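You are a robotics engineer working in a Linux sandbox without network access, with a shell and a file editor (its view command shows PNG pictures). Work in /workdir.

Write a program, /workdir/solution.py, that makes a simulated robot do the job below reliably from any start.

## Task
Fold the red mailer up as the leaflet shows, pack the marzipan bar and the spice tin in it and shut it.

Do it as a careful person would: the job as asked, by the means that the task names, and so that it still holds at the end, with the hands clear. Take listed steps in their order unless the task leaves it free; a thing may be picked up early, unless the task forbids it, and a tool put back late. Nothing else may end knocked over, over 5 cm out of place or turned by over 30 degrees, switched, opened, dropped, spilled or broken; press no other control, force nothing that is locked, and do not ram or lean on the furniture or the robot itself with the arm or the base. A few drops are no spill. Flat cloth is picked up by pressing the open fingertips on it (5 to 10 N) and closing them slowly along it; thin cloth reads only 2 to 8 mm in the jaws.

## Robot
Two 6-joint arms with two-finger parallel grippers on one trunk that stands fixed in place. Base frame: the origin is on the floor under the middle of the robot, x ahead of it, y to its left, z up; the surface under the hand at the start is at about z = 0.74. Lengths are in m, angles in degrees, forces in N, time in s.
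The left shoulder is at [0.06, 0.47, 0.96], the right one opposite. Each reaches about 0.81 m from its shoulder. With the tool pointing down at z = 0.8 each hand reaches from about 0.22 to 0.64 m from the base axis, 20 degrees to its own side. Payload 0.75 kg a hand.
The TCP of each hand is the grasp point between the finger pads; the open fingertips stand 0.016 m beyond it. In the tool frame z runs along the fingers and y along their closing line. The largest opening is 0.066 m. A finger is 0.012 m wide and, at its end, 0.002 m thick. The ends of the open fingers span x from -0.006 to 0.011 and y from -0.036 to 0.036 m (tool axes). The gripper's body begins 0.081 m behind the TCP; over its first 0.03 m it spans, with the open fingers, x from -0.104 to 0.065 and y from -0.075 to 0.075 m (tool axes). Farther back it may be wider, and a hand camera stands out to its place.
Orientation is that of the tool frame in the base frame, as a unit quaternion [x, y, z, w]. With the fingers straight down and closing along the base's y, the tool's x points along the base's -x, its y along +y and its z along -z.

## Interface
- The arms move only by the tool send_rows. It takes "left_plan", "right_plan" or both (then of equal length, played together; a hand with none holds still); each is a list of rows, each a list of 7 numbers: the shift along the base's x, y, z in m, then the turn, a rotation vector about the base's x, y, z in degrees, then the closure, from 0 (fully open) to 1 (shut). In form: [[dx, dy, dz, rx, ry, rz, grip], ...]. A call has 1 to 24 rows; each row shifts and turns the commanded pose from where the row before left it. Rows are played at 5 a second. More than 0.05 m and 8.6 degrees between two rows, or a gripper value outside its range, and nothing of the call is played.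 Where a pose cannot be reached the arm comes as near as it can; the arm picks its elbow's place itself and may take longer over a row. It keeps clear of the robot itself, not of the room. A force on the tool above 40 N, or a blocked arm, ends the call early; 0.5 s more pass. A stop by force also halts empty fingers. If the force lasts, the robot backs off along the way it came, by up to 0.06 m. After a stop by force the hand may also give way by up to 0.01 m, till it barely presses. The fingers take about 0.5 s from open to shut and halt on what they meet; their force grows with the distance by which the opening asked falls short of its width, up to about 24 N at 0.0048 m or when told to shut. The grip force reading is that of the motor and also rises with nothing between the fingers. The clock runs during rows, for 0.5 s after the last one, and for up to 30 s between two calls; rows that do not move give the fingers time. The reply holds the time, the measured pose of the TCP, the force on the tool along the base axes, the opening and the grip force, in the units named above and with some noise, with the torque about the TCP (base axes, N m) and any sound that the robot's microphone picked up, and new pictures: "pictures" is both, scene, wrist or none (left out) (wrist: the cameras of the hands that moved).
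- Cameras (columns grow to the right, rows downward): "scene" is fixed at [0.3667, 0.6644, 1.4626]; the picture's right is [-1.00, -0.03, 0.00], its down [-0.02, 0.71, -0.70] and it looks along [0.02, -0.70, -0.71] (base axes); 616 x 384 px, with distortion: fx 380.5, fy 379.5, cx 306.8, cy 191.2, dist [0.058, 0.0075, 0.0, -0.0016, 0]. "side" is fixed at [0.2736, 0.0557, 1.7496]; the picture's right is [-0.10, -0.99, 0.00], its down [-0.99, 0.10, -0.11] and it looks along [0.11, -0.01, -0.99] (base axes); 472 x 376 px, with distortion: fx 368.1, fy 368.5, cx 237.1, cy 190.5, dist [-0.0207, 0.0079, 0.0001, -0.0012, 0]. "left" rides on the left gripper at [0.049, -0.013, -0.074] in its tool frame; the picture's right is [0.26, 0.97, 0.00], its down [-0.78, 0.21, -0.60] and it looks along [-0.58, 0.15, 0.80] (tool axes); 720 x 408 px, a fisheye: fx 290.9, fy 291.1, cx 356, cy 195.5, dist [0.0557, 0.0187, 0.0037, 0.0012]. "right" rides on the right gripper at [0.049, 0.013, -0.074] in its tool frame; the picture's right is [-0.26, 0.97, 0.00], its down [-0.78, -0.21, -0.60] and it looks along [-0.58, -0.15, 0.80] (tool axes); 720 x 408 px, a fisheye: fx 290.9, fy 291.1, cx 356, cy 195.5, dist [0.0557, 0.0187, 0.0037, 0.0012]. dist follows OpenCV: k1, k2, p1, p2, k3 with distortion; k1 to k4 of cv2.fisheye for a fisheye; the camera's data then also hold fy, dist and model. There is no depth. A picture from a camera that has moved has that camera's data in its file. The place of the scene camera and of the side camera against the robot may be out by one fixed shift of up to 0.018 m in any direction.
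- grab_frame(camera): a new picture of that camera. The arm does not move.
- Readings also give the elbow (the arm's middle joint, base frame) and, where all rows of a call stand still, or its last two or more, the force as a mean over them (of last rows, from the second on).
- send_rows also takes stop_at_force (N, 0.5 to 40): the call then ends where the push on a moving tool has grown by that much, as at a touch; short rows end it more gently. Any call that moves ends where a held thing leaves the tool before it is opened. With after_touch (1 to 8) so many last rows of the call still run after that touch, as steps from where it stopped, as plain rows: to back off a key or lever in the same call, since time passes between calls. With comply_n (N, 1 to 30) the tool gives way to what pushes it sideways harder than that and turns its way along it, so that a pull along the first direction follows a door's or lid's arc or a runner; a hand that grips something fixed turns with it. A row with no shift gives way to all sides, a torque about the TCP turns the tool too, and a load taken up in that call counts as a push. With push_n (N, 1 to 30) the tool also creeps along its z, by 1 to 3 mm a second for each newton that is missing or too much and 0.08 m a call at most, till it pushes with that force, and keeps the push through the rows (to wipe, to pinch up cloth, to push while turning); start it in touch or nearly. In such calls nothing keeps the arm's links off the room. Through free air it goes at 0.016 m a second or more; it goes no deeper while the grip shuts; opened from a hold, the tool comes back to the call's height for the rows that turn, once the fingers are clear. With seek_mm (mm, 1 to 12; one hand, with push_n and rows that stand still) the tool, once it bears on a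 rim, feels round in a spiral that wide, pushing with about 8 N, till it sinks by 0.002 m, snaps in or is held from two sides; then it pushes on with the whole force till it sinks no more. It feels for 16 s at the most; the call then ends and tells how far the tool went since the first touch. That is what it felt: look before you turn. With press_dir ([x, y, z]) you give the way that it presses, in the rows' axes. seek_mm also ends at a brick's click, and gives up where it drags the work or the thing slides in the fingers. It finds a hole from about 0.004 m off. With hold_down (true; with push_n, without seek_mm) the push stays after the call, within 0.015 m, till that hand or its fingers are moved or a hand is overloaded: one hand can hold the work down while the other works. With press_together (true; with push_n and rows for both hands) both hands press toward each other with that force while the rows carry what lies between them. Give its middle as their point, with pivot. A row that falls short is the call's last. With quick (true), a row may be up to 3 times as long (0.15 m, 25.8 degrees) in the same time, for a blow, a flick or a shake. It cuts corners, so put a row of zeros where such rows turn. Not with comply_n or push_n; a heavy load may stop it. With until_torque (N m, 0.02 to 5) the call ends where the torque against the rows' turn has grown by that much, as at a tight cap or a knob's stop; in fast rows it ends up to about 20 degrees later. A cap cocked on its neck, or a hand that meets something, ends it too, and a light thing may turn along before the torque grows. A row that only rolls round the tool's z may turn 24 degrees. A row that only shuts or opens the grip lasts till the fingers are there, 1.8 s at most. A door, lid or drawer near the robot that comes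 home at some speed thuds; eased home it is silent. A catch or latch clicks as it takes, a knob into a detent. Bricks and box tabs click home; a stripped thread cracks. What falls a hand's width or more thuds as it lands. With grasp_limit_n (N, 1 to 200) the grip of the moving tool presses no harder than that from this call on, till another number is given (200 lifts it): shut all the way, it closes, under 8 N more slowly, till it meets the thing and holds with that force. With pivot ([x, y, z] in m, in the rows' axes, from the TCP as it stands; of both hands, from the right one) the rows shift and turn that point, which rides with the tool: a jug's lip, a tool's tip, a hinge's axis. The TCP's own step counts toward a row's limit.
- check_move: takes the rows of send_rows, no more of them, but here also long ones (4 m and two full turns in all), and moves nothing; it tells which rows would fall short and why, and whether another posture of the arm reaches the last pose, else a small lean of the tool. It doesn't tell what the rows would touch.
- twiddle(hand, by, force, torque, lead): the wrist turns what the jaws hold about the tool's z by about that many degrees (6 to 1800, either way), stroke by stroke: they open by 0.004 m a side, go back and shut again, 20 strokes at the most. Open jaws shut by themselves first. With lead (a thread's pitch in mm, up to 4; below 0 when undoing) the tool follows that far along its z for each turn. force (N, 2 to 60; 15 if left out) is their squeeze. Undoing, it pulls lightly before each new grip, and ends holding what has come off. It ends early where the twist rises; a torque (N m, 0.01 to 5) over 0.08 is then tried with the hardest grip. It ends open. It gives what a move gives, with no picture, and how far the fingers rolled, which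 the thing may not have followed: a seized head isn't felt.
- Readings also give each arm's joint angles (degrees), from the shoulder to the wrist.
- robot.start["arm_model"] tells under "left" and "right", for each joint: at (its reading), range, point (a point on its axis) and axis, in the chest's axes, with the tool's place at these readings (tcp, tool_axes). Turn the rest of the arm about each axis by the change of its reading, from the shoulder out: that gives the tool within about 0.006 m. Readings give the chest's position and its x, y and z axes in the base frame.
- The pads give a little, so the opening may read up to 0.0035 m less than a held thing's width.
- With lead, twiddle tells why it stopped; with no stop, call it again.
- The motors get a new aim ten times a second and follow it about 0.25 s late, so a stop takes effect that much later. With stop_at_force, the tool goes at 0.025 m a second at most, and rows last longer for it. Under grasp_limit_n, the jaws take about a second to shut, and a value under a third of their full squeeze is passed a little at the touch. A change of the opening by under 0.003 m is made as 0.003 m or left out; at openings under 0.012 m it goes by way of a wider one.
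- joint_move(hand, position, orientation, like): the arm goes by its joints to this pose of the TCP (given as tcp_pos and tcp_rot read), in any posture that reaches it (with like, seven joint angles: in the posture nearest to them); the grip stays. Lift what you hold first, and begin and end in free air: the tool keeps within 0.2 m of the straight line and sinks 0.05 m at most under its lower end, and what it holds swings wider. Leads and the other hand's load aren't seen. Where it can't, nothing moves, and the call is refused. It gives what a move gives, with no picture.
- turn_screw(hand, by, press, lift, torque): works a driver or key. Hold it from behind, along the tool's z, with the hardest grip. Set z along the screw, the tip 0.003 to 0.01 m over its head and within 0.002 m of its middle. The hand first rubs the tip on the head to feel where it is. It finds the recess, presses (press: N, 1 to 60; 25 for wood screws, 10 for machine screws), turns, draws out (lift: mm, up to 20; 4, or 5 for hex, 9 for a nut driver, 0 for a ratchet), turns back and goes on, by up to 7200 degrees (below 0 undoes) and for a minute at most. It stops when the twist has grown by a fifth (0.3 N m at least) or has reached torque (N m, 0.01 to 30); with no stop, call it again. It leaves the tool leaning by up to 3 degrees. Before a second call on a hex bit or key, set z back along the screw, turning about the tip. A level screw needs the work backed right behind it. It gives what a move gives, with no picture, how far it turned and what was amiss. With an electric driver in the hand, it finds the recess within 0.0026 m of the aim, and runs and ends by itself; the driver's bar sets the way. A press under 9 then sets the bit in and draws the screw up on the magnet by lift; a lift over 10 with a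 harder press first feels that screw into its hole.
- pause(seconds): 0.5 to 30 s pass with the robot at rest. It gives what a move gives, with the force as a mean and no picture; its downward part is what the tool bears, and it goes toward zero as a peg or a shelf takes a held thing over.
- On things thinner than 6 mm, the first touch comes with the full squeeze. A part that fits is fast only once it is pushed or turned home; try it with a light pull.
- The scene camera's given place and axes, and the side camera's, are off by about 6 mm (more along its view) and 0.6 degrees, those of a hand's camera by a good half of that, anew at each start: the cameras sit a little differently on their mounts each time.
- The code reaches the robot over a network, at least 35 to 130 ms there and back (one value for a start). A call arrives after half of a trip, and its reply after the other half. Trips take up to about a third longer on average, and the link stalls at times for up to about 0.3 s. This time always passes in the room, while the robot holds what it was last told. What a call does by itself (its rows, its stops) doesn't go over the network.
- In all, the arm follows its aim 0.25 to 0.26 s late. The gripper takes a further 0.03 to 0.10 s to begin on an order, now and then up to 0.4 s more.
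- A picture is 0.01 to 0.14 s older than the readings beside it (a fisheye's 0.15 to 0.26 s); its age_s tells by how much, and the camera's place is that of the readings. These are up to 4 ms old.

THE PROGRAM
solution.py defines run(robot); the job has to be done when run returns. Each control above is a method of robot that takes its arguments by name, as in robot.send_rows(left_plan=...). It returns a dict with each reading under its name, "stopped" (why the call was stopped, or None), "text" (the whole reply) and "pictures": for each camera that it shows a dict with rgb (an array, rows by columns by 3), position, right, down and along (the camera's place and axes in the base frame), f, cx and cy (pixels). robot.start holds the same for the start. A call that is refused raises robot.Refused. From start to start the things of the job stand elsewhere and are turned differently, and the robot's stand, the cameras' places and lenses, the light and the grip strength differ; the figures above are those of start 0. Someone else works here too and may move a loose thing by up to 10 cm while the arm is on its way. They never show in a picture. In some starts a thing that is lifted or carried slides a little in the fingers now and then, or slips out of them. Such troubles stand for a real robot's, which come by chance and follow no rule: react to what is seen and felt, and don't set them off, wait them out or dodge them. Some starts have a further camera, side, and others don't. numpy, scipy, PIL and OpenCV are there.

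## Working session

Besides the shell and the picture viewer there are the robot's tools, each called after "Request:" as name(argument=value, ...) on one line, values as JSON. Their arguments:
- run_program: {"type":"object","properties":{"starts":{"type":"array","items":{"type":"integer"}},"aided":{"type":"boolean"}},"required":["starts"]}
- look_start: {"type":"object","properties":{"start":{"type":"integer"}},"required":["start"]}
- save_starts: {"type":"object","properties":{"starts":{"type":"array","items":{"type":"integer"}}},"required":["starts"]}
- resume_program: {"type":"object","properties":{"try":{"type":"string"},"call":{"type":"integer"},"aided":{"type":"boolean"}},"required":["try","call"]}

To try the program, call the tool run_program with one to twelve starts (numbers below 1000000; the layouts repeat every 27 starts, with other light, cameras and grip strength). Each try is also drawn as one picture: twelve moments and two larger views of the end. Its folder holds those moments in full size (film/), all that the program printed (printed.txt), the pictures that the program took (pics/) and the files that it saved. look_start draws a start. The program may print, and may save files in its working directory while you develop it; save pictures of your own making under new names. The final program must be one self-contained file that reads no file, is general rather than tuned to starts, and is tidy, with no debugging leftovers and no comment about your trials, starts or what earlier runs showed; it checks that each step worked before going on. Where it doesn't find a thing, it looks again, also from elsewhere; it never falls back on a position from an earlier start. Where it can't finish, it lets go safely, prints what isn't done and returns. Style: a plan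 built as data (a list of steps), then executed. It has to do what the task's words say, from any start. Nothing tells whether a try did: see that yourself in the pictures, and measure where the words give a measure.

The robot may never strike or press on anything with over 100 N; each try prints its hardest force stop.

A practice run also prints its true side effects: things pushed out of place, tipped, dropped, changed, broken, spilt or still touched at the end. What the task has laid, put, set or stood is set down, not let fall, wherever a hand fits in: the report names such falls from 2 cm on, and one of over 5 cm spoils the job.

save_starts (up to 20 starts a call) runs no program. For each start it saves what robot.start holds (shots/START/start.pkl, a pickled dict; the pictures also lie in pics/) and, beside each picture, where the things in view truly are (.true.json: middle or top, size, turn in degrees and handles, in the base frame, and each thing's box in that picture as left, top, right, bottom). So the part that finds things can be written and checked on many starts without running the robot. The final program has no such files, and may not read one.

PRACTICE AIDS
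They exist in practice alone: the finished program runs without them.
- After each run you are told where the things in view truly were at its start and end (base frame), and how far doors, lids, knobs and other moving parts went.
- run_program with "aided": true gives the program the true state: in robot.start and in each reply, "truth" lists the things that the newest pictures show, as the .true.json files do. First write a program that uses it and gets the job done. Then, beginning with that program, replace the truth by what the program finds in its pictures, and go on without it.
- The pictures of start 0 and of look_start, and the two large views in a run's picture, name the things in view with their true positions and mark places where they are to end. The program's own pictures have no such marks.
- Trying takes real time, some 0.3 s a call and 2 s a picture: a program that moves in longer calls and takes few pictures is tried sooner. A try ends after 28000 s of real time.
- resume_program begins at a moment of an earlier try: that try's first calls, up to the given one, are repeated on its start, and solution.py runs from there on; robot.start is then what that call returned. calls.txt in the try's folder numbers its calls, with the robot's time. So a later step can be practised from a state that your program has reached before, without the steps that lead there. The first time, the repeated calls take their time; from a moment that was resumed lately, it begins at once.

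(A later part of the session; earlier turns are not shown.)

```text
truly, parts that move: red mailer left back ear turns from 90 (shut) to 0 (open) degrees: 0 at the start, -21.4 to 162.6 on the way, 89.5 at the end; red mailer right front ear turns from 90 (shut) to 0 (open) degrees: -0 at the start, -18.3 to 160.4 on the way, 89.6 at the end; red mailer left lid wing turns from 90 (shut) to 0 (open) degrees: 0 at the start, 0 to 156.2 on the way, 92 at the end; red mailer right outer wall turns from 90 (shut) to 0 (open) degrees: -0 at the start, -0 to 90.6 on the way, 89.6 at the end; red mailer left outer wall turns from 90 (shut) to 0 (open) degrees: -0 at the start, -0.1 to 90.5 on the way, 89.6 at the end; red mailer front wall turns from 90 (shut) to 0 (open) degrees: 0 at the start, 0 to 143.1 on the way, 89.3 at the end; red mailer left wall top turns from 90 (shut) to 0 (open) degrees: 0 at the start, 0 to 104.9 on the way, 93.3 at the end; red mailer right wall top turns from 90 (shut) to 0 (open) degrees: 0 at the start, 0 to 105.4 on the way, 93.5 at the end
The mailer is folded, packed and shut.

start 65: the program ran to its end; ended at 1380 s after 750 calls; force stops 0; side effects: none; picture: runs/069_start65/film.png
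truly, at the start (base frame, m): red mailer middle [0.333, 0.057, 0.741], turned -76.0 degrees; marzipan bar middle [0.473, 0.313, 0.749], turned 29.0 degrees; red mailer inside top [0.336, 0.058, 0.743], turned -76.0 degrees; spice tin middle [0.312, -0.311, 0.749], turned -137.0 degrees; red mailer left back ear middle [0.387, 0.195, 0.741], turned to 0.0 degrees (shut 90.0, open 0.0); red mailer left outer wall middle [0.3, 0.183, 0.741], turned to -0.0 degrees (shut 90.0, open 0.0); red mailer left wall top middle [0.291, 0.217, 0.741], turned to 0.0 degrees (shut 90.0, open 0.0); red mailer left inner wall middle [0.283, 0.25, 0.741], turned to 0.0 degrees (shut 90.0, open 0.0); red mailer left lid wing middle [0.474, 0.208, 0.741], turned to 0.0 degrees (shut 90.0, open 0.0); red mailer back wall middle [0.418, 0.079, 0.741], turned to -0.0 degrees (shut 90.0, open 0.0); red mailer left front ear middle [0.219, 0.152, 0.741], turned to -0.0 degrees (shut 90.0, open 0.0); red mailer lid middle [0.502, 0.101, 0.741], turned to -0.0 degrees (shut 90.0, open 0.0); red mailer front wall middle [0.248, 0.035, 0.741], turned to 0.0 degrees (shut 90.0, open 0.0); red mailer tuck flap middle [0.582, 0.122, 0.741], turned to -0.0 degrees (shut 90.0, open 0.0); red mailer right front ear middle [0.279, -0.08, 0.741], turned to -0.0 degrees (shut 90.0, open 0.0); red mailer right back ear middle [0.446, -0.037, 0.741], turned to 0.0 degrees (shut 90.0, open 0.0)
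truly, at the end (base frame, m): red mailer middle [0.404, -0.002, 0.741], turned -91.0 degrees; red mailer inside top [0.408, -0.002, 0.743], turned -91.0 degrees; spice tin middle [0.407, -0.005, 0.752], turned 179.0 degrees; red mailer right wall top middle [0.402, -0.097, 0.804], turned to 93.2 degrees (shut 90.0, open 0.0); red mailer left wall top middle [0.407, 0.093, 0.804], turned to 93.4 degrees (shut 90.0, open 0.0); red mailer right outer wall middle [0.402, -0.1, 0.773], turned to 89.6 degrees (shut 90.0, open 0.0); red mailer left outer wall middle [0.407, 0.097, 0.773], turned to 89.6 degrees (shut 90.0, open 0.0); red mailer right front ear middle [0.37, -0.096, 0.772], turned to 89.6 degrees (shut 90.0, open 0.0); red mailer right inner wall middle [0.402, -0.093, 0.773], turned to 86.2 degrees (shut 90.0, open 0.0); red mailer right back ear middle [0.433, -0.098, 0.771], turned to 89.7 degrees (shut 90.0, open 0.0); red mailer left front ear middle [0.375, 0.094, 0.772], turned to 89.6 degrees (shut 90.0, open 0.0); red mailer left back ear middle [0.438, 0.092, 0.771], turned to 89.5 degrees (shut 90.0, open 0.0); red mailer left inner wall middle [0.407, 0.089, 0.773], turned to 86.0 degrees (shut 90.0, open 0.0); red mailer right lid wing middle [0.403, -0.087, 0.779], turned to 94.1 degrees (shut 90.0, open 0.0); red mailer left lid wing middle [0.408, 0.085, 0.779], turned to 90.7 degrees (shut 90.0, open 0.0); red mailer lid middle [0.405, -0.002, 0.802], turned to 91.3 degrees (shut 90.0, open 0.0)
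truly, parts that move: red mailer left back ear turns from 90 (shut) to 0 (open) degrees: 0 at the start, -22.6 to 163.6 on the way, 89.5 at the end; red mailer left outer wall turns from 90 (shut) to 0 (open) degrees: -0 at the start, -0.1 to 90.5 on the way, 89.6 at the end; red mailer left wall top turns from 90 (shut) to 0 (open) degrees: 0 at the start, 0 to 105.9 on the way, 93.4 at the end; red mailer left inner wall turns from 90 (shut) to 0 (open) degrees: 0 at the start, -0.1 to 110.5 on the way, 86 at the end; red mailer left lid wing turns from 90 (shut) to 0 (open) degrees: 0 at the start, 0 to 154.8 on the way, 90.7 at the end; red mailer back wall turns from 90 (shut) to 0 (open) degrees: -0 at the start, -0 to 146 on the way, 91.2 at the end; red mailer left front ear turns from 90 (shut) to 0 (open) degrees: -0 at the start, -17.4 to 167.1 on the way, 89.6 at the end; red mailer lid turns from 90 (shut) to 0 (open) degrees: -0 at the start, -4.8 to 91.3 on the way, 91.3 at the end
The mailer is folded, packed and shut.
```

```bash
cd /workdir; cmp solution.py backup/final_v3.py && echo same; python3 - <<'E'
import cv2,glob,os,numpy as np
def last(d,name,k):
    f=sorted(glob.glob(d+'/pics/*_%s.png'%name),key=lambda f:int(os.path.basename(f).split('_')[0])); return f
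T=[]
for s in range(54,66):
    f=last('runs/069_start%d'%s,'left',0)
    im=cv2.imread(f[-2])[::-1,::-1][70:400,130:590].copy(); im=cv2.resize(im,(368,264)); cv2.putText(im,str(s),(6,24),0,0.8,(255,255,255),2); T.append(im)
cv2.imwrite('out/a.png',np.vstack([np.hstack(T[i:i+4]) for i in range(0,12,4)]))
E
grep -n "left the tool\|stopped" runs/069_start59/calls.txt | head; cat runs/069_start*/printed.txt | sort | uniq -c
```

```text
same
     12 The mailer is folded, packed and shut.
      1 set the marzipan bar aside: the fingers have lost their hold
```

View /workdir/out/a.png

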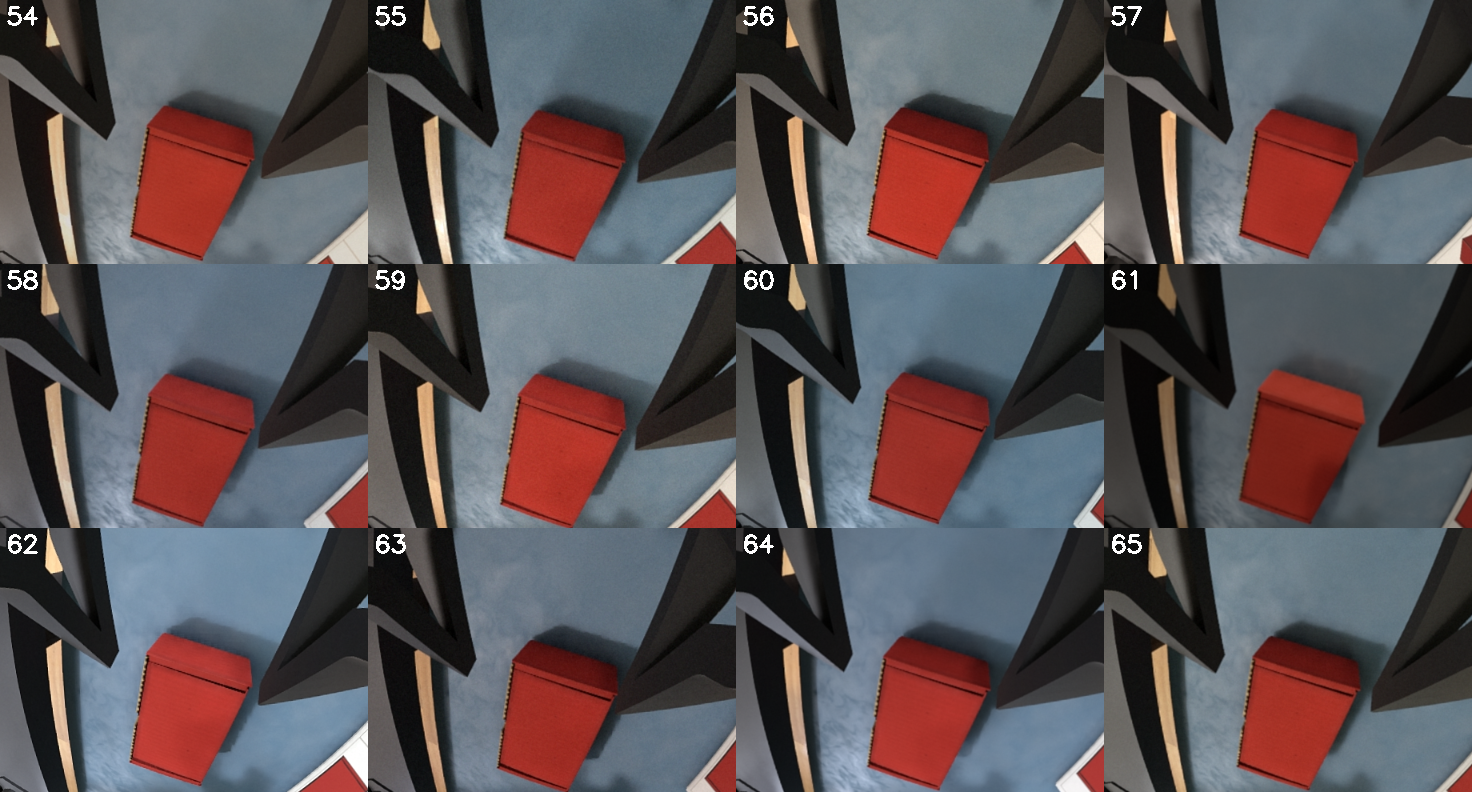

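View /workdir/runs/069_start65/film.png

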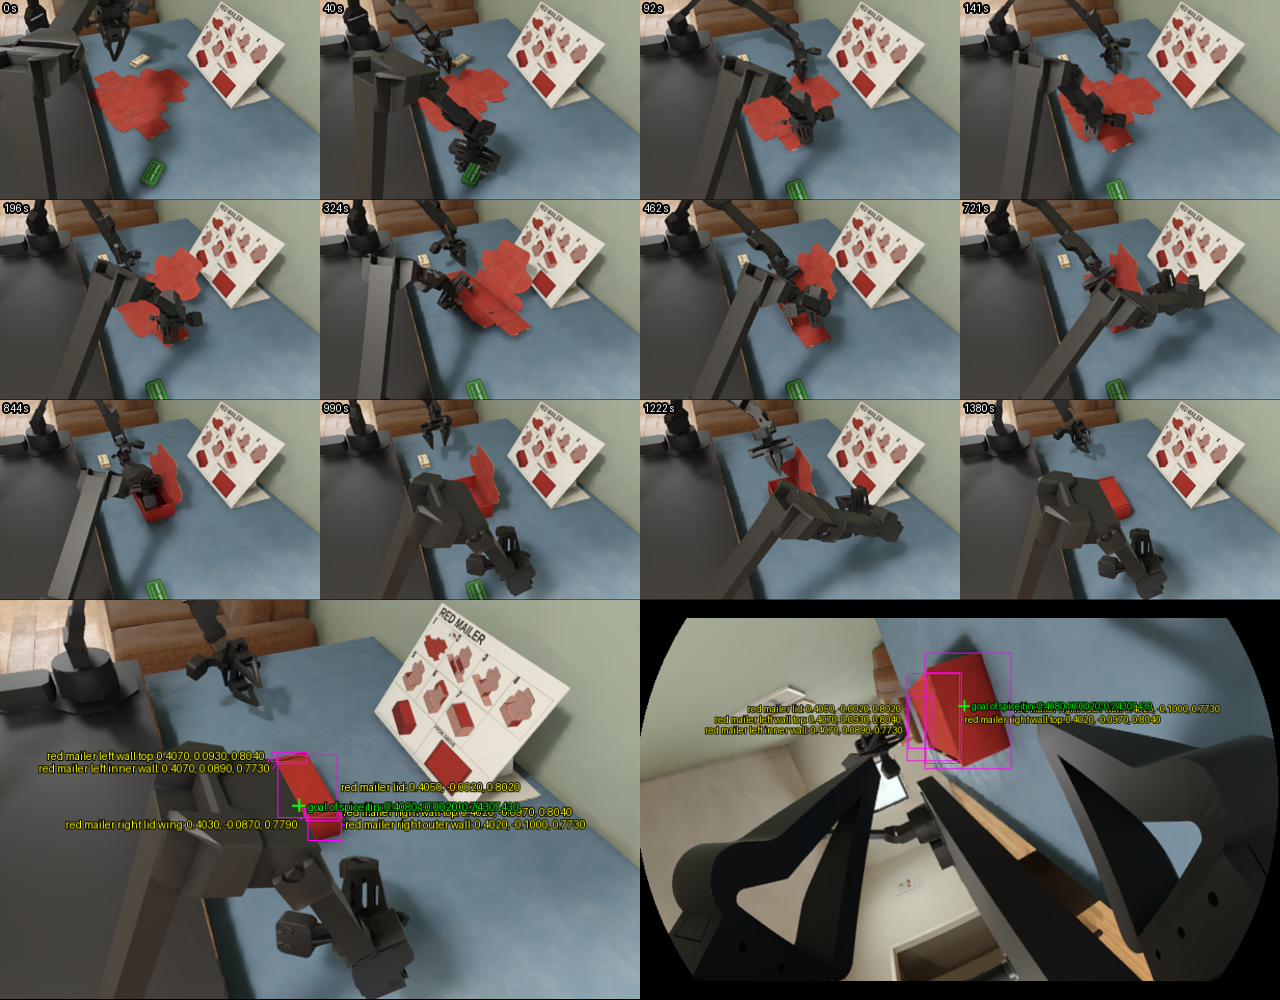

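```bash
cd /workdir; python3 - <<'E'
import cv2,glob,os,numpy as np
T=[]
for s in range(54,66):
    f=sorted(glob.glob('runs/069_start%d/pics/*_left.png'%s),key=lambda f:int(os.path.basename(f).split('_')[0]))
    im=cv2.imread(f[-5])[::-1,::-1][150:400,190:540].copy(); im=cv2.resize(im,(368,264)); cv2.putText(im,str(s),(6,24),0,0.8,(255,255,255),2); T.append(im)
cv2.imwrite('out/a.png',np.vstack([np.hstack(T[i:i+4]) for i in range(0,12,4)]))
E
```

```text
(no output)
```

View /workdir/out/a.png

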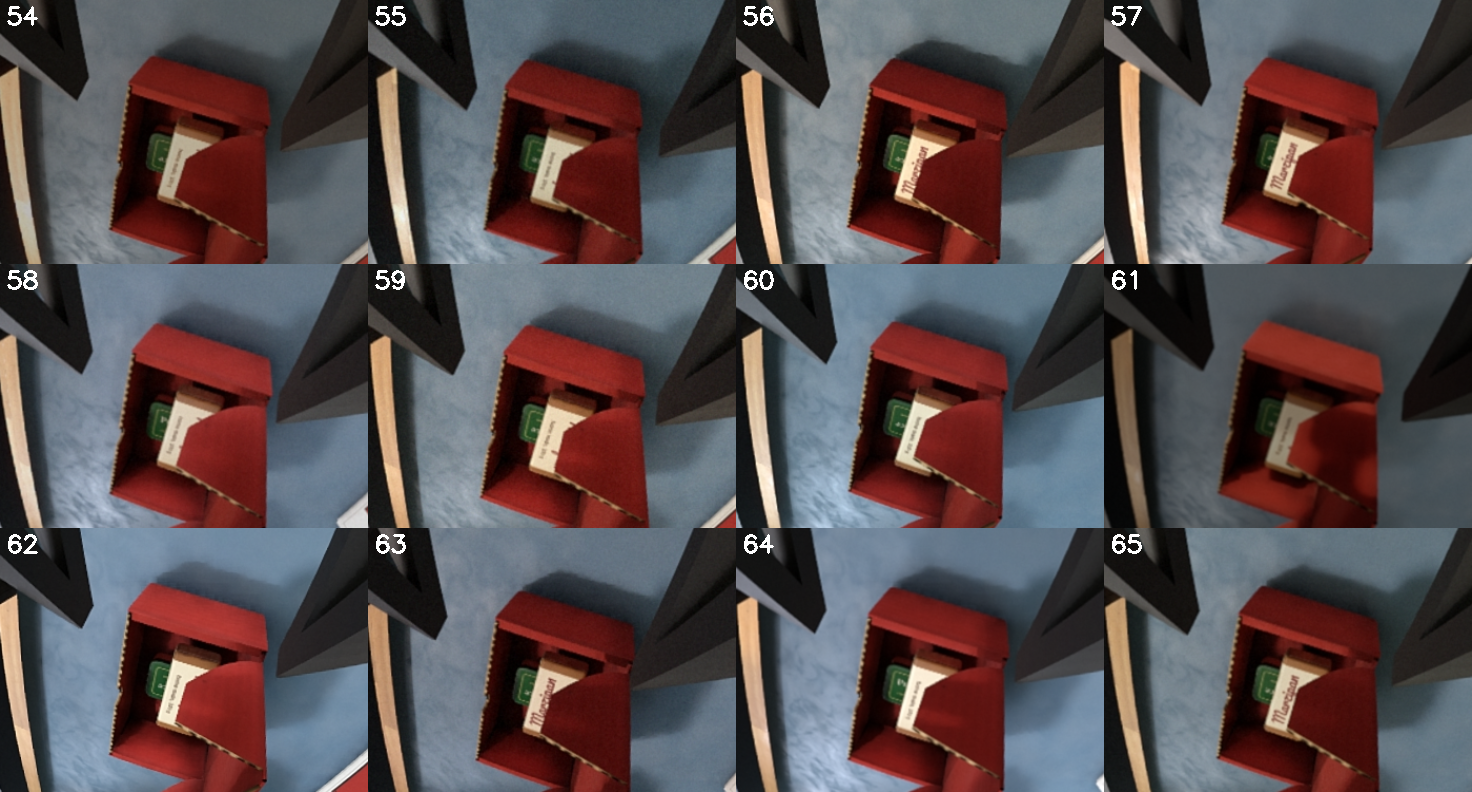

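```bash
cd /workdir && cmp solution.py backup/final_v3.py && echo same && python3 -m py_compile solution.py && echo compiles && wc -l solution.py && grep -nE "open\(|truth|imwrite|pickle|np\.save|np\.load" solution.py | head
```

```text
same
compiles
1918 solution.py
```

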